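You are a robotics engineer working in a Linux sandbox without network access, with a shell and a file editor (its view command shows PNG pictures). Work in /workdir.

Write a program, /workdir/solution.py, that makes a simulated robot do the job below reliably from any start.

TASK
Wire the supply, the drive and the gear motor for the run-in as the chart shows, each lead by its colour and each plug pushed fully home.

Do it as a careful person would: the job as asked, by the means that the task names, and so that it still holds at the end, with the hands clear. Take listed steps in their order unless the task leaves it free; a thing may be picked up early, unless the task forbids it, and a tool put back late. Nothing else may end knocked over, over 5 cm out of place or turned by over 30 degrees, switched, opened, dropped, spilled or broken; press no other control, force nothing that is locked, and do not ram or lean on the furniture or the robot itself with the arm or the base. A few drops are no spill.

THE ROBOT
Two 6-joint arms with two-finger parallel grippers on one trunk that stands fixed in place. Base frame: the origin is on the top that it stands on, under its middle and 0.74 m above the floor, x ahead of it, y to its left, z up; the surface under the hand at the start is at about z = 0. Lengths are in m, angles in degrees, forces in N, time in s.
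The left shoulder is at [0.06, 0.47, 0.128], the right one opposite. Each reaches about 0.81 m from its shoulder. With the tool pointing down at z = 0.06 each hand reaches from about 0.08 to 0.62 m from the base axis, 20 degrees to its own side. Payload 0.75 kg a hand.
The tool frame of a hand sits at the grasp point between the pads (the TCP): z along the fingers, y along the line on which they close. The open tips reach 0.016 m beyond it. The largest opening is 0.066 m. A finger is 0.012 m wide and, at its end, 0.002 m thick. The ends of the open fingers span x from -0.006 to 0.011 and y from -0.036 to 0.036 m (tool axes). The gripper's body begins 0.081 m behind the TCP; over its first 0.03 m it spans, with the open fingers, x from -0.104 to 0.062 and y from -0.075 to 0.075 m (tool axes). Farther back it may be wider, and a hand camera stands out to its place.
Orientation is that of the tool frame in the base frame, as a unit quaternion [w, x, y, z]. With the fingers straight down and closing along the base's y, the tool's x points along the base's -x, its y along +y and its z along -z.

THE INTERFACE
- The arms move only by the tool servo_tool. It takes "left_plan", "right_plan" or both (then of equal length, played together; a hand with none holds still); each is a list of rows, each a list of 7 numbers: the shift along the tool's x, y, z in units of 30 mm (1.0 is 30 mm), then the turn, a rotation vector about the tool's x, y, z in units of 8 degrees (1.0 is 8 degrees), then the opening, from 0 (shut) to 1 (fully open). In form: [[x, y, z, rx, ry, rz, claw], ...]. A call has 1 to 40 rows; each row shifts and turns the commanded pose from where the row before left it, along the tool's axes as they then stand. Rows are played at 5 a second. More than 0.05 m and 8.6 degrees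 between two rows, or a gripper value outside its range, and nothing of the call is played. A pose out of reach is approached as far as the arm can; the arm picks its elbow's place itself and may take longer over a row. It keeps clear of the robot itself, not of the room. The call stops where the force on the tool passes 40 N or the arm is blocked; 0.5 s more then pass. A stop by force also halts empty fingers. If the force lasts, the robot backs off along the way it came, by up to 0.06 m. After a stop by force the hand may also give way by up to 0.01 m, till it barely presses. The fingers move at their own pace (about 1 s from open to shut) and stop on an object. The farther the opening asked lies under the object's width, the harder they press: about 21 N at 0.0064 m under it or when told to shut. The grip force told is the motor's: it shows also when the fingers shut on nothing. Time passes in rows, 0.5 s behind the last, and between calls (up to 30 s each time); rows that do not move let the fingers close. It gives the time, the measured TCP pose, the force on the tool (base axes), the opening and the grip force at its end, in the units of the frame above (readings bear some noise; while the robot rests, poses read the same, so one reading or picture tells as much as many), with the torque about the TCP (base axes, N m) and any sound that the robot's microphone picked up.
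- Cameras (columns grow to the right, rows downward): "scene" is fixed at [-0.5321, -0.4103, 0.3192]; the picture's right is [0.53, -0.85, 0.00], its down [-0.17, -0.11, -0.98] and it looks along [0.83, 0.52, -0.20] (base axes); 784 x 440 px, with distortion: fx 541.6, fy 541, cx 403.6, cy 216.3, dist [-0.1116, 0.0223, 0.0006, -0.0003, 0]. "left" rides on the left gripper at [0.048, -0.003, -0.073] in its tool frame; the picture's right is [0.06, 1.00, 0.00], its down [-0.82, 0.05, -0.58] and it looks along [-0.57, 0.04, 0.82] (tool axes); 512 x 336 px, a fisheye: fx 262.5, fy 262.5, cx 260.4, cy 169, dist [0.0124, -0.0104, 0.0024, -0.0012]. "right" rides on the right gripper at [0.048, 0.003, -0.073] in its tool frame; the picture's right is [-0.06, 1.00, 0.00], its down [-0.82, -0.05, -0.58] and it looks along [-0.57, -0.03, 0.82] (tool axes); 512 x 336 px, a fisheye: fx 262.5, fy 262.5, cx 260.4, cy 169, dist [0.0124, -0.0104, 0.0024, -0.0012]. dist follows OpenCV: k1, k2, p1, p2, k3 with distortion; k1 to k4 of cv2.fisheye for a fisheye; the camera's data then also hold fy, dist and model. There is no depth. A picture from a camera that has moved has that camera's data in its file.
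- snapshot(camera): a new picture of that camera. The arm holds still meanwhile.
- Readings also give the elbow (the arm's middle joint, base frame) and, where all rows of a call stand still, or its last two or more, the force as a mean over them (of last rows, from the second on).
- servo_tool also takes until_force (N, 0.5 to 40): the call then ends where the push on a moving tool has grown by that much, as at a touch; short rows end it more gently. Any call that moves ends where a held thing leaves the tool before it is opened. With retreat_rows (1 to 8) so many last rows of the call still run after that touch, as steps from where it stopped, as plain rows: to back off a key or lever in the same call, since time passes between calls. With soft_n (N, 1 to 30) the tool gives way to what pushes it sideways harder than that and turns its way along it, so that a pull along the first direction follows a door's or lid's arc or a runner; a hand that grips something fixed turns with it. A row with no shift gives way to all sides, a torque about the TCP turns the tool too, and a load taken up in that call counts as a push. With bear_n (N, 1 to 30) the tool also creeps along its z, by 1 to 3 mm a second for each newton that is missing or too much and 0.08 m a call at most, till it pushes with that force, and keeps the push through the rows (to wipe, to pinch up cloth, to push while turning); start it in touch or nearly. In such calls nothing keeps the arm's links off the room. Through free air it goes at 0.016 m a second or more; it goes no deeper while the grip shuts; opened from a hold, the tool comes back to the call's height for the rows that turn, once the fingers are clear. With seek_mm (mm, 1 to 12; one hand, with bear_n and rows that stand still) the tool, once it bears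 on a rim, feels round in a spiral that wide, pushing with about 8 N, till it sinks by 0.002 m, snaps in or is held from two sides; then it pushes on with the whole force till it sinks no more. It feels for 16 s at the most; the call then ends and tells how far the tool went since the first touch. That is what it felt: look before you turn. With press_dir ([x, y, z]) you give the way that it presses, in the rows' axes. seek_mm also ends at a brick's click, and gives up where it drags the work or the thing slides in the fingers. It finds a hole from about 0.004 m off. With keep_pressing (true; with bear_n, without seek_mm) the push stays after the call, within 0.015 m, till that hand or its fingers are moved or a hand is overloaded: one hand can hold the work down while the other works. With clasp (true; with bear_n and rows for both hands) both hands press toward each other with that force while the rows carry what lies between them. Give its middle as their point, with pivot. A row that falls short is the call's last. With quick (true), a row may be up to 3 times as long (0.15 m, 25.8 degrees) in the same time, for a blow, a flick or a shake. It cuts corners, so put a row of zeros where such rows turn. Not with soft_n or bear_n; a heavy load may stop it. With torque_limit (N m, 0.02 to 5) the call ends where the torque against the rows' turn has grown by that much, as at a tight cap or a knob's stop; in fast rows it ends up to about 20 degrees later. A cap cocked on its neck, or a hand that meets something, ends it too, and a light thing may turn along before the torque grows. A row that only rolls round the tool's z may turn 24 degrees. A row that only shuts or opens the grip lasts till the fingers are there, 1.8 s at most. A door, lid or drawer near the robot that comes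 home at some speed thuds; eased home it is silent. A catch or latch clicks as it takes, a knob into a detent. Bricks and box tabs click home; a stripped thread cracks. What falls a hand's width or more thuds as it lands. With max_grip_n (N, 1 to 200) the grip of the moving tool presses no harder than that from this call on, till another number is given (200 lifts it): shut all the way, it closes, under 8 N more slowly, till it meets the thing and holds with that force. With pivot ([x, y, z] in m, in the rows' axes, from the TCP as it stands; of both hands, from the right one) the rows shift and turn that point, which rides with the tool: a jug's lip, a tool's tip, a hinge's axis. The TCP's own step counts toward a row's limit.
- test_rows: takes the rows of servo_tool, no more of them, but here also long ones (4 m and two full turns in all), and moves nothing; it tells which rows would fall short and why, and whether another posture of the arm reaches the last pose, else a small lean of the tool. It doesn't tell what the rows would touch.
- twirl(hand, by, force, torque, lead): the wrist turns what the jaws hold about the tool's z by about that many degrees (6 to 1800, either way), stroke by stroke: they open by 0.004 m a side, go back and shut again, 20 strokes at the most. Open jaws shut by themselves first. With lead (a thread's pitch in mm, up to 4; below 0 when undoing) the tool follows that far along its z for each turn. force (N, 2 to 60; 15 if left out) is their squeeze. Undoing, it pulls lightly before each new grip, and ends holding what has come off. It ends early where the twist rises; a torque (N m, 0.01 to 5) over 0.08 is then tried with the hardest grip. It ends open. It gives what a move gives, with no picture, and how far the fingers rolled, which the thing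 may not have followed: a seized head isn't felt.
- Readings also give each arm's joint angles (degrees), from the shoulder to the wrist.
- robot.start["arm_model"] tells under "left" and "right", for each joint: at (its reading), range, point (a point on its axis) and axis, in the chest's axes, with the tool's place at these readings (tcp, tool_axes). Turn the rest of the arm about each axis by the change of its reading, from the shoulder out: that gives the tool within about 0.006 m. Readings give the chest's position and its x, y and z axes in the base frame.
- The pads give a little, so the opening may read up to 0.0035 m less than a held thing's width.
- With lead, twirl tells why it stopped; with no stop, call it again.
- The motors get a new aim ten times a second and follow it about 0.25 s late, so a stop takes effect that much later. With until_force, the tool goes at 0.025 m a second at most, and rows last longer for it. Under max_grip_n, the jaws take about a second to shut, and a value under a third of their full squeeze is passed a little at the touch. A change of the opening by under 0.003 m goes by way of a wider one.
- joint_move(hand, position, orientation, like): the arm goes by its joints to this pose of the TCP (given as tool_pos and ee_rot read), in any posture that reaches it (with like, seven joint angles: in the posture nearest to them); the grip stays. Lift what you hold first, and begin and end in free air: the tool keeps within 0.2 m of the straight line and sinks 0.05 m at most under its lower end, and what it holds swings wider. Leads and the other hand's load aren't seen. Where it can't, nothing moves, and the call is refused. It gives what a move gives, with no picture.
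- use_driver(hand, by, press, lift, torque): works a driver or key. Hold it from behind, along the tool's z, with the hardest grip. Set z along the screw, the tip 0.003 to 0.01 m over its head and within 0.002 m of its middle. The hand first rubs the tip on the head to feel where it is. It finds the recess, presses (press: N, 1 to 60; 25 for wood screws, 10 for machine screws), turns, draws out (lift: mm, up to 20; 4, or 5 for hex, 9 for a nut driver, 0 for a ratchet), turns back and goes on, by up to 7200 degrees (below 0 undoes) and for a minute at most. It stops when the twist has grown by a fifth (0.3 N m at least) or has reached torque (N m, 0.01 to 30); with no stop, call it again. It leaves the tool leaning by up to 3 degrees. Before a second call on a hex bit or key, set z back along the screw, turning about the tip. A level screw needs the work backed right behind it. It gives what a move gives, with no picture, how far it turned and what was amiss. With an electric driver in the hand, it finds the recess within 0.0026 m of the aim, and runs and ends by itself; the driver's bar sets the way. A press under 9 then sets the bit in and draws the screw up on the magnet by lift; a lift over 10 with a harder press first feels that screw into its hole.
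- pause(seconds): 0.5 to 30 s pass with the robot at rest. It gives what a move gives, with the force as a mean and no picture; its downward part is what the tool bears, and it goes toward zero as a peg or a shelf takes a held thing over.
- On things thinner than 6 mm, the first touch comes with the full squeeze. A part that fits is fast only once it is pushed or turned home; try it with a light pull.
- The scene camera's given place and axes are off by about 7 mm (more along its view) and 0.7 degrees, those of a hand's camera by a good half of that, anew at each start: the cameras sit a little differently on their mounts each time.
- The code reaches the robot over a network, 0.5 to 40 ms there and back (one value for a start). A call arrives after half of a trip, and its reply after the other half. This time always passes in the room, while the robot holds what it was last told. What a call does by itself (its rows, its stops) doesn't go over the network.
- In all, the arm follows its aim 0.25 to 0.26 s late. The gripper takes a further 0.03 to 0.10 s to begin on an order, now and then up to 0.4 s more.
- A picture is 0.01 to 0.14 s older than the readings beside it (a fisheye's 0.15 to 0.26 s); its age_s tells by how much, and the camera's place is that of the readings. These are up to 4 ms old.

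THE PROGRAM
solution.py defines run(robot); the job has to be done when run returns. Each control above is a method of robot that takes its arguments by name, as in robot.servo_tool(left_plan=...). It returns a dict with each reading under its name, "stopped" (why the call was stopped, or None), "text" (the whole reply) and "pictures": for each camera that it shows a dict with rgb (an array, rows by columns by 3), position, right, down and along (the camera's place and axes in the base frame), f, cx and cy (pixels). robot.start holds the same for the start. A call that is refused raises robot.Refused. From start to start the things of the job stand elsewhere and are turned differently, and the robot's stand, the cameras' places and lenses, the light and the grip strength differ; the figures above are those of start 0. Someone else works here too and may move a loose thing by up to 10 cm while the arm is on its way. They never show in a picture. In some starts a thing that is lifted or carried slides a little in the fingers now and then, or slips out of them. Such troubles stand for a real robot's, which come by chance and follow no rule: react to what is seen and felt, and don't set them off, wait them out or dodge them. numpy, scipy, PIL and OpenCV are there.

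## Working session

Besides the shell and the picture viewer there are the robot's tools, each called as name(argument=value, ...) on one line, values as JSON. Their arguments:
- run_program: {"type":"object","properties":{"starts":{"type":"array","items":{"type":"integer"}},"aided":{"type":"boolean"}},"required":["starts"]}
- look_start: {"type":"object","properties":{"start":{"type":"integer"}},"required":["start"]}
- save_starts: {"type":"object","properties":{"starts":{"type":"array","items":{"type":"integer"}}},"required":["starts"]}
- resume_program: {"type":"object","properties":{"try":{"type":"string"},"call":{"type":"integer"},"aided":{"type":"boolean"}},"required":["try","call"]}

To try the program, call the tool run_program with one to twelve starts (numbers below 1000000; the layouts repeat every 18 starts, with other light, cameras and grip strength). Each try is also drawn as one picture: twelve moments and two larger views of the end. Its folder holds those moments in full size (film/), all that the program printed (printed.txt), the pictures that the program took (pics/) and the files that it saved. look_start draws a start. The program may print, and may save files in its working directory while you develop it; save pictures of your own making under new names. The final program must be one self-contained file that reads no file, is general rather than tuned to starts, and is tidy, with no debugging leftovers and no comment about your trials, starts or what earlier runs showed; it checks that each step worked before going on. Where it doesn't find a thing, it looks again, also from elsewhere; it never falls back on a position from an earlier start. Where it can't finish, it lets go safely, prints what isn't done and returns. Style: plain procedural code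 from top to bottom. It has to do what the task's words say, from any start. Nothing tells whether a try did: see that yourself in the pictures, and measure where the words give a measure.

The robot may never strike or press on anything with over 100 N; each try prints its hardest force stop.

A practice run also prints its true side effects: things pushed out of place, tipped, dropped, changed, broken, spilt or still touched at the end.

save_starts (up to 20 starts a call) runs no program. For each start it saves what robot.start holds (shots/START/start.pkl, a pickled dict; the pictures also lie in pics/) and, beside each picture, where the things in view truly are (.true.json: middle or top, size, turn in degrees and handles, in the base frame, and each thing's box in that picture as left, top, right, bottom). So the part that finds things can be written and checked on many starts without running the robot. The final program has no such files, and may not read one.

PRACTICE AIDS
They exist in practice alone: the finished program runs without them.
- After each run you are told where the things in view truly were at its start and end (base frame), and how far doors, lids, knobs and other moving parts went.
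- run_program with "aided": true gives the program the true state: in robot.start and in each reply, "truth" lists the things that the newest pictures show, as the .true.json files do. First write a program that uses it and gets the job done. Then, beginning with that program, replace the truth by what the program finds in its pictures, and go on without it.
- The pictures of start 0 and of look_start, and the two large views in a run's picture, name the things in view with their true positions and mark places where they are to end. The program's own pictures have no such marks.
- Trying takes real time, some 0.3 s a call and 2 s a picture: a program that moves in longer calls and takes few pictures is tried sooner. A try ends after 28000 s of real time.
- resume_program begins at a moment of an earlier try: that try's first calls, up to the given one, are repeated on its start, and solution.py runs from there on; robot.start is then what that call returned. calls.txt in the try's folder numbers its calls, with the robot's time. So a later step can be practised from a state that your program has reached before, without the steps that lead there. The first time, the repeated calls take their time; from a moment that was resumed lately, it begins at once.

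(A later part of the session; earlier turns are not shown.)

```bash
cd /workdir; ls src dev; wc -l src/*.py; cat dev/final.py; cat /tmp/d3.py
```

```text
dev:
an6.py
an7.py
ba0.py
ba1.py
ba2.py
ba3.py
base.py
benches.pkl
build.sh
cam.py
discs0.py
e1.py
e2.py
e3.py
e4.py
e5.py
e6.py
edge.py
fake.py
final.py
hook.py
joint.py
joint2.py
kin.py
layouts.pkl
layouts.py
leash.py
lib.py
lin.pkl
mont.py
plan_test.py
recal_all.py
replay.py
replay2.py
selfcol.py
src_021
src_022
src_024
src_025
src_029
src_031
src_035
src_036
src_038
src_039
src_043
src_044
src_045
src_046
src_047
src_pre
steps.py
sub.py
t_bench.py
t_cal.py
t_plug.py
t_shape.py
t_shape2.py
t_z.py
wire.py
x1.py
x2.py
x3.py
x4.py
x5.py
x6.py
x7.py
x8.py
xlib.py

src:
a_base.py
b_bench.py
c_move.py
d_calib.py
e_plug.py
f_route.py
g_start.py
h_find.py
i_pick.py
j_insert.py
k_neck.py
l_run.py
   238 src/a_base.py
    96 src/b_bench.py
   128 src/c_move.py
   184 src/d_calib.py
   101 src/e_plug.py
   201 src/f_route.py
   122 src/g_start.py
   343 src/h_find.py
   415 src/i_pick.py
   285 src/j_insert.py
   167 src/k_neck.py
   129 src/l_run.py
  2409 total
import glob,re,ast,sys
s=''.join(open(f).read() for f in sorted(glob.glob('/workdir/src/*.py')))
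s=''.join(l for l in s.splitlines(True) if not re.match(r'\s*(note|checkpoint)\(',l))
s=s.rstrip('\n')+'\n'
t=ast.parse(s)
assert 'note(' not in s and 'checkpoint' not in s
assert '\n\n\n\n' not in s
# unused names
top=[n.name for n in t.body if isinstance(n,ast.FunctionDef)]+[x.id for n in t.body if isinstance(n,ast.Assign) for x in n.targets]
used={n.id for n in ast.walk(t) if isinstance(n,ast.Name) and isinstance(n.ctx,ast.Load)}
print('unused top',[n for n in top if n not in used], 'twice',{n for n in top if top.count(n)>1})
import builtins
for f in t.body:
    if isinstance(f,ast.FunctionDef):
        st={n.id for n in ast.walk(f) if isinstance(n,ast.Name) and isinstance(n.ctx,ast.Store)}|{a.arg for n in ast.walk(f) if isinstance(n,ast.arguments) for a in n.args}|{n.name for n in ast.walk(f) if isinstance(n,ast.FunctionDef) and n is not f}
        ld={n.id for n in ast.walk(f) if isinstance(n,ast.Name) and isinstance(n.ctx,ast.Load)}
        if st-ld-{'_'}: print('unused in',f.name,st-ld-{'_'})
        un=ld-st-set(top)-set(dir(builtins))-{'np','cv2','ndimage','Rotation','functools','itertools'}
        if un: print('UNDEFINED in',f.name,un)
        if st&set(top): print('shadows in',f.name,st&set(top))
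open(sys.argv[1] if len(sys.argv)>1 else '/workdir/solution.py','w').write(s); print(len(s.splitlines()),'lines, longest',max(map(len,s.splitlines())))
import sys,re; sys.path.insert(0,'/workdir/dev')
from lib import *
for run,n in (('047_start70',290),('047_start70',305),('047_start70',320),('046_start50',110),('046_start50',337),('046_start50',352)):
    job=pickle.load(open('runs/%s/check%d.pkl'%(run,n),'rb')); plug=next_plugs(job,'green')[0]
    g=neck_grip(job,'right','green',plug)
    print(run,n,middle_of(plug),round(heading_of(plug)),round(roll_of(plug)),g and (g['pitch'],g['roll'],round(g['wound']),show_held(g['held']),entry_for(job,g,g['held'],0.002),tool_angles(aim_pose('green','ENCODER',g['held'],0,0)[1]),aim_pose('green','ENCODER',g['held'],0,0)[1][:,2],g['held'][1]@g['pivot'][1][:,1]))
```

```bash
cd /workdir; cat src/k_neck.py; cat src/l_run.py
```

```text
# ---------------------------------------------------------------- rolling the square plug off its side

# The strain relief in the plug's frame, and where the pads hold it in the tool's.
NECK = np.array([-BODY_LENGTH - 0.008, 0.0, 0.0])
NECK_PAD = np.array([0.003, 0.0, 0.0115])
NECK_OPENING = 0.016

# Swing and pitch of a hand that plugs in by the neck.  Turned round, its camera has the whole plug in view.
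NECK_STANCES = ((180, -15), (180, -24), (180, -6), (0, 15), (0, 25), (0, 35))


def neck_pose(plug, swing, roll, pitch=0):
    """The tool's pose with its pads on both sides of a lying plug's strain relief, rolled about it."""
    axes = rot_z(heading_of(plug)) @ rot_x(roll) @ tool_axes(swing, pitch)
    return apply(plug, NECK) - axes @ NECK_PAD, axes


def clear_of(pose):
    return moved(backed_off(pose, 0.016), [0, 0, 0.03])


def clear_posture(job, hand, pose):
    """Joint angles for a grip on the neck if the hand can come and go there, else None."""
    for each in (backed_off(pose, 0.016), clear_of(pose)):
        if feasible(job, hand, each, NECK_OPENING, 0.002) is None:
            return None
    return feasible(job, hand, pose, NECK_OPENING, 0.001)


def rolling_move(job, colour, plug, hands):
    """The best (hand, swing, angle, pose to take, pose to let go) for rolling a plug flat by its neck, or None.

    The plug stays flat only if its cable ends up drawn out, unbent and untwisted, so both ways round are tried in turn.
    """
    name, anchors, ends = socket_for(job, colour, plug), filled_sockets(job, colour), other_ends(job, colour, plug)
    neck, options = (apply(plug, NECK), plug[1]), []
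    if crowd_cost(job, colour, neck, 0, 0.004) > 3 or under_cables(job, colour, neck[0]) > 0.5:
        return None
    needed = 84 if abs(roll_of(plug)) > 60 else 48
    takes = [(hand, swing, first) for hand, swing, first in itertools.product(hands, (0, 180), range(-44, 45, 11))
             if clear_posture(job, hand, neck_pose(plug, swing, first)) is not None]
    for ahead, aside in itertools.product(np.arange(0, 0.161, 0.02), np.arange(-0.06, 0.061, 0.015)):
        heading = heading_of(plug) + np.degrees(aside / 0.22)
        target = lying(apply(on_edge(plug, 0), [ahead, aside, 0]), heading, LYING_HEIGHT)
        if ahead > 0 and not in_leash(anchors, target):
            continue
        cost = (waiting_cost(job, colour, name, target) + 2 * curl_cost(colour, ends, target)
                + np.hypot(ahead, aside) / 0.08)
        for (hand, swing, first), last in itertools.product(takes, range(-44, 45, 11)):
            if 44 <= abs(last - first) <= needed + 7 and (last - first) * job["last roll"] <= 0:
                effort = (needed - abs(last - first)) / 15 + (last > first) + stretch(job, hand, neck[0]) + swing / 360
                options.append((cost + effort, hand, swing, first, last, target))
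    for _, hand, swing, first, last, target in sorted(options, key=lambda option: option[0]):
        take, rest = neck_pose(plug, swing, first), neck_pose(target, swing, last)
        q = clear_posture(job, hand, rest)
        if q is not None and abs(q - joints_for(job, hand, take)).max() < 150:
            return hand, swing, last - first, take, rest
    return None


def neck_grip(job, hand, colour, plug):
    """A grip on the neck with which the hand can roll a plug flat in the air and bring it home, or None."""
    for (swing, pitch), roll in itertools.product(NECK_STANCES, (30, -30, 37, -37, 44, -44)):
        askew, pose = wrap(2 * (roll - roll_of(plug))) / 2, neck_pose(plug, swing, roll, pitch)
        q = clear_posture(job, hand, pose) if abs(askew) < 55 else None
        if q is not None:
            held = compose(invert(pose), (plug[0], on_edge(plug, roll - askew)[1]))
            grip = {"hand": hand, "colour": colour, "socket": socket_for(job, colour, plug), "cable": True,
                    "pitch": pitch, "roll": roll, "wound": wound_heading(job, hand, q), "pivot": (NECK, rot_x(askew)),
                    "pose": pose, "held": held}
            if all(entry_for(job, grip, tilted(held, tilt, grip["pivot"]), 0.003) for tilt in (0, 4, -4)):
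                return grip
    return None


def look_down_on(job, hand, place, heading):
    goal = nearest_posture(job, hand, np.r_[place[:2], 0.075], heading, 10, 0.044, 0.01)
    if go(job, hand, goal, 0.044, 0.01):
        notice(job, look(job, hand))


def lift_by_neck(job, hand, pose):
    """Take the neck at this pose and lift it a little; True if it is held, else the hand is empty and clear."""
    if not go(job, hand, joints_for(job, hand, clear_of(pose)), NECK_OPENING, 0.006):
        return False
    if all(slide(job, hand, backed_off(pose, back), learn=0.6 * (back > 0)) for back in (0.016, 0.006, 0.0)):
        send(job, hand, [], 0.0, rest=5)
    note("neck", job[hand]["opening"], job[hand]["force"], ((tool(job, hand)[0] - pose[0]) @ pose[1] * 1000).round(1))
    if 0.003 < job[hand]["opening"] < 0.01 and slide(job, hand, moved(pose, [0, 0, 0.02])):
        return True
    leave_neck(job, hand)
    return False


def leave_neck(job, hand):
    pose = tool(job, hand)
    send(job, hand, [], NECK_OPENING, rest=4)
    slide(job, hand, backed_off(pose, 0.016), learn=0.0)
    slide(job, hand, clear_of(pose))


def lay_by_neck(job, hand, colour, pose):
    if go(job, hand, joints_for(job, hand, moved(pose, [0, 0, 0.02])), margin=0.004):
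        slide(job, hand, moved(pose, [0, 0, -0.001]), learn=0.0)
    leave_neck(job, hand)
    job["expected"][colour] = pose[0]


def roll_on_bench(job, hand, colour, plug):
    """Roll a plug flat by its neck, lay it down and look at how it lies then."""
    move = rolling_move(job, colour, plug, [hand])
    if move is not None:
        _, swing, job["last roll"], take, rest = move
        note("ROLL", hand, middle_of(plug)[:2].round(3), round(heading_of(plug)), round(roll_of(plug)), tool_angles(take[1]).round(), rest[0].round(3), tool_angles(rest[1]).round())
        if lift_by_neck(job, hand, take):
            lay_by_neck(job, hand, colour, rest)
        job["failed"] = []
        job["lying"][colour] = [fit for fit in job["lying"][colour] if fit[0] is not plug]
        look_down_on(job, hand, rest[0] + 0.02 * plug[1][:, 0], heading_of(plug) + swing)


def plug_in_by_neck(job, grip):
    hand, colour, pose = grip["hand"], grip["colour"], grip["pose"]
    note("NECK", hand, pose[0].round(3), tool_angles(pose[1]).round(), *show_held(grip["held"]))
    job["expected"][colour] = pose[0]
    if lift_by_neck(job, hand, pose):
        slide(job, hand, clear_of(pose))
        if plug_in(job, grip, grip["held"]):
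            leave_plugged(job, grip)
        else:
            back_from_face(job, hand, 0.075)
            lay_by_neck(job, hand, colour, pose)
    forget(job, colour)


def turn_flat(job, colour):
    """If the plug to be taken next lies on its side with its neck in reach, take it by that and give True.

    A cable that is fast at its other end tends to roll the plug back, so mostly it is not laid down again.
    A second look that finds it flat after all is believed once, but not twice running.
    """
    plug = next(iter(next_plugs(job, colour)), None)
    if plug is None or not on_its_side(plug) or is_caught(job, colour, plug):
        return False
    move = rolling_move(job, colour, plug, HANDS)
    if move is None:
        return False
    hand, swing = move[:2]
    job["setbacks"][colour] += 1
    work_with(job, hand)
    look_down_on(job, hand, middle_of(plug), heading_of(plug) + swing)
    roll, plug = roll_of(plug), next(iter(next_plugs(job, colour)), None)
    flat = plug is not None and not on_its_side(plug)
    if flat and job["doubted"]:
        plug = on_edge(plug, roll)
        job["lying"][colour] = distinct([(plug, 1.1)] + job["lying"][colour])
    job["doubted"] = flat and not job["doubted"]
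    if plug is not None and on_its_side(plug):
        job["neck grips"] += 1
        grip = neck_grip(job, hand, colour, plug) if filled_sockets(job, colour) and job["neck grips"] % 3 else None
        if grip is None:
            roll_on_bench(job, hand, colour, plug)
        else:
            plug_in_by_neck(job, grip)
    return True


# ---------------------------------------------------------------- the job

# A lead is given up after so many setbacks, and no new step is begun after so many seconds.
MOST_SETBACKS = 20
MOST_TIME = 1800.0


def put_back(job, grip):
    """Lay a plug that did not go in back on the bench."""
    hand = grip["hand"]
    back_from_face(job, hand, 0.055)
    if job[hand]["opening"] < 0.001:
        let_go(job, hand, grip["opening"])
    else:
        draw_back(job, hand)
        lay_down(job, grip)


def work_on(job, grip):
    """Take one step with a lead: plug one end in, or lay it where it can be taken.  True if a plug went home."""
    note("GRIP", *show_grip(grip))
    colour, hand, name = grip["colour"], grip["hand"], grip["socket"]
    others = [(plug, 0.6) for plug in free_plugs(job, colour) if plug is not grip["plug"]]
    towing = towed_plug(job, colour, grip["plug"]) is not None
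    end = middle_of(others[0][0]) if others else apply(grip["plug"], [-CABLE_LENGTH - 0.06, 0, 0])
    job["expected"][colour] = middle_of(grip["plug"])
    grip = take_hold(job, grip)
    if grip is None:
        return False
    held = held_pose(tool(job, hand), grip, job[hand]["opening"])
    draw_back(job, hand)
    if not holds(job, grip):
        note("slipped")
        put_back(job, grip)
    elif name is None:
        lay_down(job, grip)
    elif (len(open_sockets(job, colour)) == 1 or pull_through(job, grip, held, end)) and plug_in(job, grip, held):
        leave_plugged(job, grip)
    else:
        job["balked"].append((hand, name))
        put_back(job, grip)
    forget(job, colour)
    if name not in job["plugged"] and not towing:
        job["lying"][colour], job["expected"][colour] = others, tool(job, hand)[0]
    return name in job["plugged"]


def check_plugs(job):
    """Look at every plug that was put in; True if all are still home."""
    job["heard"], count = "", len(job["plugged"])
    for name in sorted(job["plugged"], key=lambda name: SOCKETS[name][1] * own_side(job, job["working"]), reverse=True):
        check_plug(job, SOCKETS[name][0], name)
    return len(job["plugged"]) == count


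def unfinished(job):
    return [colour for colour in COLOURS
            if open_sockets(job, colour) and job["setbacks"][colour] < MOST_SETBACKS and job["time"] < MOST_TIME]


def hindrances(job, colour):
    """For each other lead, how much this one's arc would hang in the way of the plug that is to be taken next."""
    return {other: max([under_arcs(job, [colour], middle_of(plug)) for plug in plugs_to_take(job, other)], default=0.0)
            for other in unfinished(job) if other != colour}


def reluctance(job, colour):
    """A begun lead comes first, then one that lies free, is in no other's way and need not climb over an arc later.

    Where the middle of the bench is out of reach the inner sockets come first; but before that the green lead is towed
    clear, as the others might drag it there.
    """
    plugs, begun = plugs_to_take(job, colour), len(open_sockets(job, colour)) == 1
    crowded = min([12 * crowding(job, colour, apply(plug, ROOM_POINTS)) for plug in plugs], default=2.0)
    behind = ramp(np.mean([middle_of(plug)[0] for plug in free_plugs(job, colour)] or [0.0]), -0.11, -0.16)
    enclosed = sum(beyond_arc(job, colour, middle_of(plug)) < 0
                   for other in hindrances(job, colour) for plug in plugs_to_take(job, other))
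    outward = abs(SOCKETS[next_socket(job, colour)][1])
    urgent = colour == "green" and bool(towing_plugs(job, colour))
    order = 120 * outward - 12 * urgent if inner_first(job, colour) and not begun else -5 * outward
    return (3 * sum(hindrances(job, colour).values()) + min(crowded, 2.0) + 0.4 * enclosed - 2 * behind + order
            + 0.7 * max(0, job["setbacks"][colour] - 1) - 5 * begun)


def wire_up(job):
    """Take one step after another, each with the lead that is readiest, until all are wired or given up."""
    while unfinished(job):
        colour = min(unfinished(job), key=lambda each: reluctance(job, each))
        checkpoint(job)
        note("== LEAD", colour, len(job["plugged"]), list(job["setbacks"].values()), {each: round(float(reluctance(job, each)), 1) for each in unfinished(job)})
        survey(job, colour)
        in_way = [other for other, amount in hindrances(job, colour).items()
                  if amount > 0.7 and job["setbacks"][other] < 2]
        if in_way and len(open_sockets(job, colour)) == 2 and not towing_plugs(job, colour):
            colour = in_way[0]
            grip = shifting_grip(job, colour)
        elif turn_flat(job, colour):
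            continue
        else:
            grip = plugging_grip(job, colour) or shifting_grip(job, colour) or passing_grip(job, colour)
        if grip is None:
            note("no grip for", colour)
            job["setbacks"][colour] += 1
            forget(job, colour)
        if grip is None or not work_on(job, grip):
            job["setbacks"][colour] += 1
            if not filled_sockets(job, colour):
                survey(job, colour)
        if "pop" in job["heard"]:
            check_plugs(job)


def run(robot):
    job = new_job(robot)
    try:
        if get_ready(job):
            wire_up(job)
            while not check_plugs(job):
                wire_up(job)
            for hand in HANDS:
                park(job, hand)
    except robot.Refused as refusal:
        print(f"The robot refused a call: {refusal}")
        robot.servo_tool(**{hand + "_plan": [[0, 0, 0, 0, 0, 0, 0.5]] * 5 for hand in HANDS})
    for colour in COLOURS:
        for name in open_sockets(job, colour):
            print(f"Not done: the {colour} lead is not plugged into {name}.")
```

```bash
cd /workdir; cat src/j_insert.py; cat src/f_route.py
```

```text
# ---------------------------------------------------------------- plugging in

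# How far before and above its socket a plug may be brought, and how far a round one may be rolled about its pin.
STAND_OFFS = ((0.028, 0.03), (0.018, 0.025), (0.012, 0.01))
ENTRY_ROLLS = (0, 10, -10, 20, -20, 25, -25, 30, -30, 40, -40, 48, -48)

# How much higher the pin is aimed after each miss.
SEARCH_HEIGHTS = (0.0, 0.0, 0.0015, -0.0015, 0.003, -0.003)
JOINT_STIFFNESS = np.array([2.6, 4.0, 4.9, 1.2, 2.4, 0.2])
MOST_PRESSES = 4


def sharp_camera(job, view):
    """The camera's pose, set right by the discs that the view shows."""
    discs = disc_edges(view, camera_of(job, view), 8)
    if not discs:
        return camera_of(job, view)

    def residual(x):
        misses = disc_misses(view, camera_of(job, dict(view, q=view["q"] + x)), discs)
        return (misses + job[view["hand"]]["errors"][17]) / EDGE_NOISE

    return camera_of(job, dict(view, q=view["q"] + least_squares(residual, np.zeros(6), np.zeros(6), np.full(6, 0.1))))


def aim_pose(colour, name, held, roll, gap):
    """The tool's pose that has the held plug square before a socket, the pin's tip this far from the face."""
    return compose((socket_place(name) - [gap + PIN_LENGTH[colour], 0, 0], rot_x(roll)), invert(held))


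def entry_for(job, grip, held, margin):
    """The best roll, stand-off and lift with which the hand can bring the held plug home, or None.

    The wrist may not turn so far from where it took the plug that it winds up the cable.
    """
    hand, colour, name, best = grip["hand"], grip["colour"], grip["socket"], (np.inf, None)
    rolls = (0,) if colour == "green" else ENTRY_ROLLS
    for roll, (stand_off, lift) in itertools.product(rolls, STAND_OFFS[1:] if grip["pitch"] < 0 else STAND_OFFS):
        cost = abs(roll) / 20 + (STAND_OFFS[0][0] - stand_off) / 0.006
        home = aim_pose(colour, name, held, roll, -PIN_LENGTH[colour])
        q = feasible(job, hand, home, 0.024, margin) if cost < best[0] else None
        if q is not None and (grip["wound"] is None or abs(wound_heading(job, hand, q) - grip["wound"]) < 165):
            before = aim_pose(colour, name, held, roll, stand_off)
            joints = [q] + [feasible(job, hand, moved(before, [0, 0, rise]), 0.024, margin) for rise in (0, lift)]
            if all(each is not None for each in joints) and np.ptp(joints, axis=0).max() < 40:
                best = min(best, (cost + softness(joints[1]), (roll, stand_off, lift)), key=lambda option: option[0])
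    return best[1]


def beside_disc(view, camera, name):
    """The view without the socket's disc, against which a plug of the same colour has no outline."""
    rim = project(view, apply(invert(camera), disc_rim(name, radius=DISC_RADIUS + 0.0015)))
    return dict(view, open=cv2.fillPoly(view["open"].copy(), [np.round(rim).astype(np.int32)], 0))


def see_held(job, grip, held, touching, trust=1.0):
    """The plug's pose in the hand, if it is made out, and how far the tip's true place is off the arm's reading.

    The plug is trusted to sit as before unless it fits clearly better tilted, or slid away.
    """
    hand, colour, pivot = grip["hand"], grip["colour"], grip["pivot"]
    view = look(job, hand)
    camera = sharp_camera(job, view)
    view = beside_disc(view, camera, grip["socket"])
    true_tool = compose(camera, invert(camera_in_tool(job[hand])))
    fits, rise, roll = [], 0.0012 if touching else 0.0004, 2.0 if colour == "green" else 0.1
    loose = [0.005, 0.0005, 0.002, 3 * roll, 12, 3], (14, 8, 4, 3, 3)
    for doubt, tilt, spread, reaches in ((0.0, 0, [0.002, 0.0004, rise, roll, 0.4, 1], (6, 3, 3)),
                                         (0.1, 0, [0.002, 0.0004, rise, roll, 5, 1], (7, 4, 3)),
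                                         (0.2, 0, *loose), (0.25, 22, *loose), (0.25, -22, *loose)):
        start = compose(true_tool, tilted(held, tilt, pivot))
        plug, share = fit_plug(view, colour, camera, start, spread, reaches, touching, pivot)
        fits.append((share - trust * doubt, compose(invert(true_tool), plug)))
        note("   held", round(share, 2), *show_held(fits[-1][1]))
        if share > 0.85:
            break
    share, held = max(fits, key=lambda fit: fit[0])
    tip = apply(held, [PIN_LENGTH[colour], 0, 0])
    note("   tip", ((apply(true_tool, tip) - socket_place(grip["socket"])) * 1000).round(1), "off", ((apply(tool(job, hand), tip) - apply(true_tool, tip)) * 1000).round(1))
    return (held if share > 0.25 and holds(job, grip) else None), apply(tool(job, hand), tip) - apply(true_tool, tip)


def line_up(job, hand, pose, tip):
    """Creep up to a pose until the tip is in line with its place there."""
    for back in (0.003, 0.001, 0.0, 0.0, 0.0):
        if not follow(job, hand, [job[hand]["q"] + nudge_for(job, hand, moved(pose, [-back, 0, 0]), tip)], learn=0.35):
            return
        miss = apply(tool(job, hand), tip) - apply(pose, tip)
        if back < 0.002 and np.linalg.norm(miss[1:]) < 0.0004:
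            return


def give_of(job, hand):
    """The shift and turn of the soft arm for each metre that it gives way under a push on the faces."""
    slope = (job[hand]["footing"][1] @ jacobian(hand, job[hand]["q"]).reshape(2, 3, 6)).reshape(6, 6)
    give = slope @ (slope[0] / JOINT_STIFFNESS)
    return give / give[0]


def press_toward(job, hand, pose):
    """Send the tool toward a pose, the last of the way straight at the faces; True if it was not stopped."""
    if job[hand]["unsure"]:
        take_over(job, hand, 0.0)
    near, goal = (joints_for(job, hand, moved(pose, [-back, 0, 0])) for back in (0.0005, 0.0))
    path = None if near is None or goal is None else straight_path(job, hand, job[hand]["q"], near, 0.008)
    return path is not None and follow(job, hand, path + [goal], learn=0.0)


def push_home(job, hand, pose, tip, mouth, braced):
    """Push the tip in, counted from its pose at the face, until it bears up; gives its depth and if it snapped home.

    What the force reads at first is the friction of the joints.  The push is gentle until the tip is past the mouth.
    A braced push also makes up for the turn by which the soft arm gives way.
    """
    already, lean, snapped, forces = len(job["heard"]), np.zeros(3), False, []
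    depth = command = (apply(tool(job, hand), tip) - apply(pose, tip))[0]
    while command < 0.06:
        command += 0.002 if snapped else 0.0035
        give = (depth > 0.0025) * (command - depth) * give_of(job, hand)
        place, axes = moved(pose, lean + [command, give[1], 0])
        if braced:
            free = press_toward(job, hand, (place, turn(give[3:]) @ axes))
        else:
            free = slide(job, hand, (place, axes), learn=0.0)
        depth = (apply(tool(job, hand), tip) - apply(pose, tip))[0]
        note("   push", round(command * 1000), ((apply(tool(job, hand), tip) - apply(pose, tip)) * 1000).round(1), job[hand]["force"], (lean * 1000).round(1))
        forces.append(-job[hand]["footing"][1][0] @ job[hand]["force"])
        friction = np.clip(max(forces[0], forces[:2][-1] - 3), 2, 11)
        most_push, most_lead = (13, 0.013) if snapped else (17, 0.033) if depth > mouth else (10, 0.011)
        snapped = "snap" in job["heard"][already:]
        if not free or forces[-1] > most_push + friction or command - depth > most_lead + 0.0006 * friction:
            break
        if depth > 0.0025 and not snapped:
            lean -= (apply(tool(job, hand), PAD) - apply(pose, PAD)) * [0, 0.7, 0.7]
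    return depth, snapped


def carry(job, hand, held, goal):
    """Travel with a plug in the hand; True if the arm got there with it."""
    job[hand]["load"] = [np.r_[apply(held, [x, 0, 0]), radius]
                         for x, radius in ((0.008, 0.005), (-0.007, 0.008), (-0.03, 0.008))]
    arrived = go(job, hand, goal, margin=0.008)
    job[hand]["load"] = []
    return arrived


def pull_through(job, grip, held, end):
    """Draw the lead out and up, so that its other end slides from under the rest and comes to lie before its socket.

    The cable leaves the held plug straight back.  Turned far while it hangs, it would roll the square plug over.
    """
    hand, colour = grip["hand"], grip["colour"]
    name = next(name for name in job["chart"][colour] if name != grip["socket"])
    start, own = middle_of(grip["plug"]), SOCKETS[grip["socket"]][1]
    side, options = np.sign(own - SOCKETS[name][1]), []
    above = [other for other in wired(job) if beyond_arc(job, other, np.linspace(start, end, 20)).min() < -0.005]
    below = [other for other in wired(job) if other not in above]
    outs, heights = np.arange(0, 0.17, 0.02), np.arange(0.09, 0.27, 0.025)
    for x, out, z, heading in itertools.product((-0.07, -0.1, -0.13), outs, heights, (78, 60, 40, 0)):
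        plug = plug_at((x, own + side * out), side * heading, z)
        trailing = dragged(end, apply(grip["plug"], BEHIND), apply(plug, BEHIND))
        caught = any(beyond_arc(job, other, middle_of(trailing)) * beyond_arc(job, other, before_socket(name)) < 0
                     for other in above)
        propped = max(under_arcs(job, below, apply(trailing, [-back, 0, 0])) for back in (0.06, 0.09, 0.12))
        twist = abs(wrap(heading_of(trailing) + 180 - side * heading)) * z / (2.5 if colour == "green" else 15)
        cost = (waiting_cost(job, colour, name, trailing) + 5 * caught + 2.5 * propped + twist
                + curl_cost(colour, [home_pose(grip["socket"])], trailing) + z / 0.25 + out / 0.3 + abs(x + 0.1) / 0.2)
        options.append((cost, plug, trailing))
    for _, plug, trailing in sorted(options, key=lambda option: option[0]):
        goal = feasible(job, hand, compose(plug, invert(held)), 0.02, 0.02)
        if goal is not None and abs(wound_heading(job, hand, goal) - wound_heading(job, hand, job[hand]["q"])) < 180:
            note("pull", start[:2], "to", middle_of(plug), round(heading_of(plug)), "end", end[:2], "->", middle_of(trailing)[:2], round(heading_of(trailing)))
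            job["expected"][colour] = middle_of(trailing)
            return carry(job, hand, held, goal)
    return True


def plug_in(job, grip, held):
    """Carry the held plug to its socket and push it home; True if it snapped in."""
    hand, colour, name = grip["hand"], grip["colour"], grip["socket"]
    entry = entry_for(job, grip, held, 0.002) or entry_for(job, grip, held, -0.003)
    if entry is None:
        return False
    roll, stand_off, lift = entry
    above = moved(aim_pose(colour, name, held, roll, stand_off), [0, 0, lift])
    arrived = carry(job, hand, held, joints_for(job, hand, above))
    checkpoint(job, grip=grip, held=held)
    misses, jams, mouth = 0, 0, PIN_LENGTH[colour] / 4
    for _ in SEARCH_HEIGHTS if arrived else ():
        if jams > 2 or not (holds(job, grip) and slide(job, hand, aim_pose(colour, name, held, roll, stand_off))):
            break
        held, off = see_held(job, grip, held, False, 0.3 if misses + jams else 1.0)
        if held is None or any(feasible(job, hand, aim_pose(colour, name, held, roll, gap), 0.024, -0.004) is None
                               for gap in (0.009, -PIN_LENGTH[colour])):
            note("   lost, or no room to push")
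            break
        tip = apply(held, [PIN_LENGTH[colour], 0, 0])
        pose = aim_pose(colour, name, held, roll, 0)
        between_pads = np.cross([1, 0, 0], pose[1][:, 1])
        pose = moved(pose, off + SEARCH_HEIGHTS[misses] * np.sign(between_pads[2]) * between_pads)
        slide(job, hand, moved(pose, [-0.009, 0, 0]))
        line_up(job, hand, moved(pose, [-0.002, 0, 0]), tip)
        depth, snapped = push_home(job, hand, pose, tip, mouth, (abs(grip["pitch"]) < 10) != (jams == 1))
        if snapped:
            return True
        held = see_held(job, grip, held, depth < mouth)[0] or held
        misses, jams = misses + int(depth < mouth), jams + int(depth >= mouth)
        while (stand_off > 0.013
               and feasible(job, hand, aim_pose(colour, name, held, roll, stand_off), 0.024, 0.0) is None):
            stand_off -= 0.003
    return False


def plug_gap(job, view, colour, name):
    """How far the plug's body stands off its socket in a view; None where the socket holds no plug."""
    camera, home = sharp_camera(job, view), home_pose(name)
    plug, share = fit_plug(beside_disc(view, camera, name), colour, camera, home, [0.003, 0.0005, 0.0002, 3, 1, 2])
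    pixels = project(view, apply(compose(invert(camera), home), BODY_POINTS[2:]))
    shown = lead_likeness(sample(view["image"], pixels), colour).mean()
    note("   home?", name, round(share, 2), round(shown, 2), ((plug[0] - socket_place(name)) * 1000).round(1), turn_of(plug[1]).round(1))
    return -plug[0][0] if share > 0.35 else 0.0 if shown > 0.5 else None


def checking_grips(job, colour, name):
    """Ways to hover over a socket, ready to press its plug: the hand, the plug's pose in it, roll and joint angles."""
    plug = lying(np.zeros(2), 0, LYING_HEIGHT)
    without = dict(job, plugged=[other for other in job["plugged"] if other != name])
    hands = sorted(HANDS, key=lambda each: stretch(job, each, socket_place(name)) + 0.8 * (each != job["working"]))
    for hand, pitch in itertools.product(hands, (27, 18, 9, 6, 2, -1)):
        grip = {"hand": hand, "colour": colour, "socket": name, "plug": plug, "spot": body_spot(plug), "cable": False,
                "swing": 0, "pitch": pitch, "roll": 0, "back": rear_hold(pitch), "wound": None}
        held = held_pose(grip_pose(grip), grip)
        entry = entry_for(without, grip, held, 0.0)
        for back in () if entry is None else (0.05, 0.04, 0.06, 0.03):
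            home = aim_pose(colour, name, held, entry[0], -PIN_LENGTH[colour])
            above = feasible(job, hand, backed_off(home, back), 0.034, 0.002)
            if above is not None:
                yield hand, held, entry[0], above


def confirm(job, colour, name):
    """Look at a plug that snapped in, and press it home if it stands off; False if it is seen not to be in."""
    presses, looked = 0, False
    grips = itertools.cycle(itertools.islice(checking_grips(job, colour, name), 3))
    for hand, held, roll, above in itertools.islice(grips, MOST_PRESSES + 1):
        work_with(job, hand)
        if not go(job, hand, above, 0.034, 0.008):
            continue
        gap, looked = plug_gap(job, look(job, hand), colour, name), True
        if gap is not None and gap < (0.002 if presses else 0.0013):
            return True
        if gap is not None and presses < MOST_PRESSES:
            at_face, presses = aim_pose(colour, name, held, roll, 0), presses + 1
            pose = moved(at_face, [PIN_LENGTH[colour] - gap, 0, 0])
            if slide(job, hand, backed_off(pose, 0.006)) and slide(job, hand, pose):
                send(job, hand, [], 0.0, rest=5)
                push_home(job, hand, at_face, apply(held, [PIN_LENGTH[colour], 0, 0]), 0.0, presses % 2 == 1)
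            let_go(job, hand, 0.026)
    return not looked


def check_plug(job, colour, name):
    """Count a socket as open again if its plug is not home."""
    if not confirm(job, colour, name):
        job["plugged"].remove(name)
        job["expected"].pop(colour, None)
        job["setbacks"][colour] += 1
        forget(job, colour)


def leave_plugged(job, grip):
    """Let go of a plug that snapped in, and check it."""
    colour = grip["colour"]
    let_go(job, grip["hand"], 0.026)
    job["plugged"].append(grip["socket"])
    job["doubted"] = False
    job["setbacks"] = {each: min(count, PATIENCE) * (each != colour) for each, count in job["setbacks"].items()}
    check_plug(job, colour, grip["socket"])


def back_from_face(job, hand, distance):
    place, axes = tool(job, hand)
    slide(job, hand, (np.r_[min(place[0], -distance), place[1:]], axes), learn=0.0)


# ---------------------------------------------------------------- keeping clear

# The devices as boxes (two corners each) and upright drums (x, y, radius, height) in the bench frame.
BOXES = np.array([[[0, 0.164, 0], [0.12, 0.334, 0.11]], [[0, -0.115, 0], [0.07, 0.115, 0.1]],
                  [[0, -0.305, 0], [0.05, -0.175, 0.097]], [[0.05, -0.41, 0], [0.18, -0.26, 0.14]]])
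MOTOR_DRUM = np.array([[0.098, -0.322, 0.031, 0.262]])

# The robot's own feet as drums in the base frame, the slope of its post and the thickness of its arms.
ROBOT_FEET = np.array([[0, 0, 0.057, 0.058], [-0.004, 0, 0.035, 0.085]] + [
    [x, y, radius, height] for y in (0.47, -0.47)
    for x, radius, height in ((0.066, 0.12, 0.012), (0.062, 0.112, 0.088), (0.06, 0.05, 0.17), (-0.08, 0.11, 0.08))])
POST_LEAN = 0.31
LINK_RADII = (0.019, 0.019, 0.03, 0.025, 0.025, 0.03, 0.035, 0.027, 0.027, 0.027)


def hand_balls(opening):
    """Balls (middle in the tool's frame, radius) that cover the fingers, the gripper and the wrist."""
    finger = np.array([[-0.004, 0.001, 0.014, 0.002], [0.004, 0.001, 0.014, 0.002], [0.001, 0.005, 0.002, 0.007],
                       [0.0, 0.008, -0.013, 0.011], [-0.001, 0.012, -0.032, 0.016], [0.0, 0.011, -0.055, 0.02],
                       [-0.0185, 0.013, -0.054, 0.008]])
    finger[:, 1] += opening / 2
    body = [[0, y, -0.1, 0.025] for y in (-0.055, -0.02, 0.02, 0.055)]
    body += [[x, 0, -0.11, 0.032] for x in (-0.08, -0.045, 0.04)] + [[0.048, 0, -0.085, 0.024]]
    return np.vstack([finger, finger * [1, -1, 1, 1], body, [[0, 0, -0.145, 0.04], [0, 0, -HAND_LENGTH, 0.04]]])


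def arm_balls(job, hand, q, opening):
    """The balls of the hand with its load, of the elbow's flanks and, last, eight along the arm, in the bench frame."""
    elbow, wrist, pose = arm_chain(hand, q + job[hand]["errors"][:6])
    balls = np.vstack([*job[hand]["load"], hand_balls(opening)])
    flanks = elbow + np.outer([0.04, -0.04], rot_z(-SIDE[hand] * q[0])[:, 1])
    links = np.vstack([flanks, np.linspace(wrist, elbow, 6)[1:], np.linspace(elbow, shoulder(hand), 5)[1:4]])
    return apply(job[hand]["footing"], np.vstack([apply(pose, balls[:, :3]), links])), np.r_[balls[:, 3], LINK_RADII]


def box_distance(points, boxes):
    beyond = np.maximum(boxes[:, 0] - points[..., None, :], points[..., None, :] - boxes[:, 1])
    return (np.linalg.norm(np.maximum(beyond, 0), axis=-1) + np.minimum(beyond.max(axis=-1), 0)).min(axis=-1)


def drum_distance(points, drums):
    off = np.linalg.norm(points[..., None, :2] - drums[:, :2], axis=-1) - drums[:, 2]
    above = points[..., 2:] - drums[:, 3]
    return (np.hypot(np.maximum(off, 0), np.maximum(above, 0)) + np.minimum(np.maximum(off, above), 0)).min(axis=-1)


def robot_distance(points):
    """Distance of points in the base frame from the robot's post and from the feet of the post and the arms."""
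    post = np.hypot(points[..., 0] + POST_LEAN * (points[..., 2] - 0.085), points[..., 1]) - 0.022
    return np.minimum(post, drum_distance(points, ROBOT_FEET))


def device_distance(job, points):
    """Distance of points in the bench frame from the devices and from the plugs that are in."""
    plugs = [socket_place(name) + [[-0.045, -0.009, -0.009], [0, 0.009, 0.009]] for name in job["plugged"]]
    return np.minimum(box_distance(points, np.array(list(BOXES) + plugs)), drum_distance(points, MOTOR_DRUM))


def clearance(job, hand, q, opening, other_parked=False):
    """The least gap between an arm and the things around it; only the fingers may come down to the bench.

    The robot keeps clear of itself by its own readings.
    """
    points, radii = arm_balls(job, hand, q, opening)
    other, pose, balls = other_hand(hand), forward(hand, q), hand_balls(opening)
    others, other_radii = arm_balls(job, other, parked(other) if other_parked else job[other]["q"], FULL_OPENING)
    chart = np.max([0.087 - points @ CHART_NORMAL, points[:, 2] - 0.29, abs(points[:, 1]) - 0.33], axis=0)
    return min((device_distance(job, points) - radii).min(), (chart - radii)[:-3].min(),
               (points[:, 2] - radii)[radii > 0.02].min() - 0.012,
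               (robot_distance(apply(pose, balls[:, :3])) - balls[:, 3]).min(),
               robot_distance(apply(bench_pose(job["bench"]), points[-8:-3])).min() - 0.07,
               (np.linalg.norm(points[:, None] - others, axis=-1) - radii[:, None] - other_radii).min() - 0.02)


def feasible(job, hand, pose, opening, margin):
    """Joint angles for a pose that is in reach and, once this hand is at work, clear by the margin; else None."""
    q = joints_for(job, hand, pose)
    if q is None or np.min([q - JOINT_LOW, JOINT_HIGH - q]) < min(3.0, 600 * margin):
        return None
    return q if clearance(job, hand, q, opening, hand != job["working"]) >= margin else None


def softness(q):
    """A cost for an elbow that is nearly straight."""
    return 3 * ramp(q[2], 65, 30)


def ways_round(job, hand, start, goal):
    """Lists of joint angles to pass between two postures: straight, then ever higher and wider."""
    yield []
    ends = [tool(job, hand, q) for q in (start, goal)]
    for height in (0.11, 0.17, 0.24, 0.33):
        lifted = [(np.r_[place[:2], max(place[2], height)], axes) for place, axes in ends]
        drawn = [(np.r_[np.clip(place[0], -0.13, -0.1), place[1:]], axes) for place, axes in lifted]
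        for poses in (lifted[:1], lifted[1:], lifted, drawn, [lifted[0], *drawn, lifted[1]]):
            stops = [joints_for(job, hand, pose) for pose in poses]
            if all(q is not None for q in stops):
                yield stops
    for height in (0.2, 0.33):
        raised = [raised_posture(hand, q, height) for q in (start, goal)]
        yield raised
        yield [raised[0], np.r_[raised[0][:5], raised[1][5]], raised[1]]


def ways_aside(job, hand, start, goal):
    """Ways that begin or end along the faces, for an arm that is too stretched to rise."""
    shift = [0, 0.12 * own_side(job, hand), 0.015]
    first, last = (joints_for(job, hand, moved(tool(job, hand, q), shift)) for q in (start, goal))
    if first is not None:
        yield from ([first] + stops for stops in ways_round(job, hand, first, goal))
    if last is not None:
        yield from (stops + [last] for stops in ways_round(job, hand, start, last))


def raised_posture(hand, q, height):
    """Fingers straight down at this height, with the same swing of the arm and roll of the wrist."""
    out = np.clip(np.hypot(*(arm_chain(hand, q)[1] - shoulder(hand))[:2]), 0.28, 0.4)
    plain = inverse(hand, (np.r_[shoulder(hand)[:2] + [out, 0], height], tool_axes(0)))
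    return np.r_[q[0], plain[1:5], q[5]]


@functools.cache
def parked(hand):
    return raised_posture(hand, np.zeros(6), 0.32)


def route(job, hand, start, goal, opening, margin):
    """A clear path of joint angles from one posture to another, or None."""
    needed = min(margin, *(clearance(job, hand, q, opening) - 0.002 for q in (start, goal)))
    lowest = min(0.1, *(tool(job, hand, q)[0][2] - 0.005 for q in (start, goal)))
    for stops in itertools.chain(ways_round(job, hand, start, goal), ways_aside(job, hand, start, goal)):
        path = []
        for a, b in zip([start] + stops, stops + [goal]):
            path += straight_path(job, hand, a, b) or joint_path(a, b)
        if all(clearance(job, hand, q, opening) >= needed and tool(job, hand, q)[0][2] > lowest for q in path):
            return path
    return None


def take_over(job, hand, rise=0.01):
    """Give the arm a known command just above where it stands."""
    place, axes = forward(hand, job[hand]["q"])
    aim = inverse(hand, (place + [0, 0, rise], axes))
    aim = job[hand]["q"] if aim is None else aim
    place, axes = forward(hand, aim)
    quaternion = np.roll(Rotation.from_matrix(axes).as_quat(), 1)
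    try:
        take_reading(job, job["robot"].joint_move(hand=hand, position=place.tolist(), orientation=quaternion.tolist()))
    except job["robot"].Refused:
        aim = job[hand]["q"]
    job[hand].update(aim=aim.copy(), unsure=False)


def go(job, hand, goal, opening=None, margin=0.015):
    """Travel to these joint angles, if there are any, through free air; True if the arm got there."""
    arm = job[hand]
    for _ in range(0 if goal is None else 2):
        if arm["unsure"]:
            take_over(job, hand)
        path = route(job, hand, arm["q"], goal, max(arm["opening"], opening or 0), margin)
        if path is None:
            return False
        if follow(job, hand, path, opening, rest=2):
            return True
        if arm["load"] and arm["stopped"]:
            break
    return False


def slide(job, hand, pose, opening=None, rest=1, learn=0.6):
    """Move the tool straight to a pose close by; True if it got there unhindered."""
    if job[hand]["unsure"]:
        take_over(job, hand, 0.0)
    goal = joints_for(job, hand, pose)
    path = None if goal is None else straight_path(job, hand, job[hand]["q"], goal, 0.008)
    return path is not None and follow(job, hand, path, opening, rest, learn)


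def park(job, hand):
    goal = parked(hand)
    return abs(job[hand]["q"] - goal).max() < 3 or go(job, hand, goal) or go(job, hand, goal, margin=0.002)


def work_with(job, hand):
    """Get the other arm out of this one's way."""
    park(job, other_hand(hand))
    job["working"] = hand


def nearest_posture(job, hand, place, heading, pitch, opening, margin):
    """Joint angles at or near a wished pose that are in reach and clear, or None."""
    options = itertools.product((0, 0.03, -0.03, 0.06), (0, 0.04, -0.04, 0.08, -0.08), (0, 0.03, 0.06),
                                (0, -15, 15, -30), (0, 15, -15, 30, -30), (0, 25, -25))
    scale = np.array([0.03, 0.04, 0.03, 12, 15, 20])
    for *shift, lean, roll, swing in sorted(options, key=lambda option: np.linalg.norm(option / scale)):
        q = feasible(job, hand, (np.add(place, shift), tool_axes(heading + swing, pitch + lean, roll)), opening, margin)
        if q is not None and softness(q) < 2.5:
            return q
    return None
```

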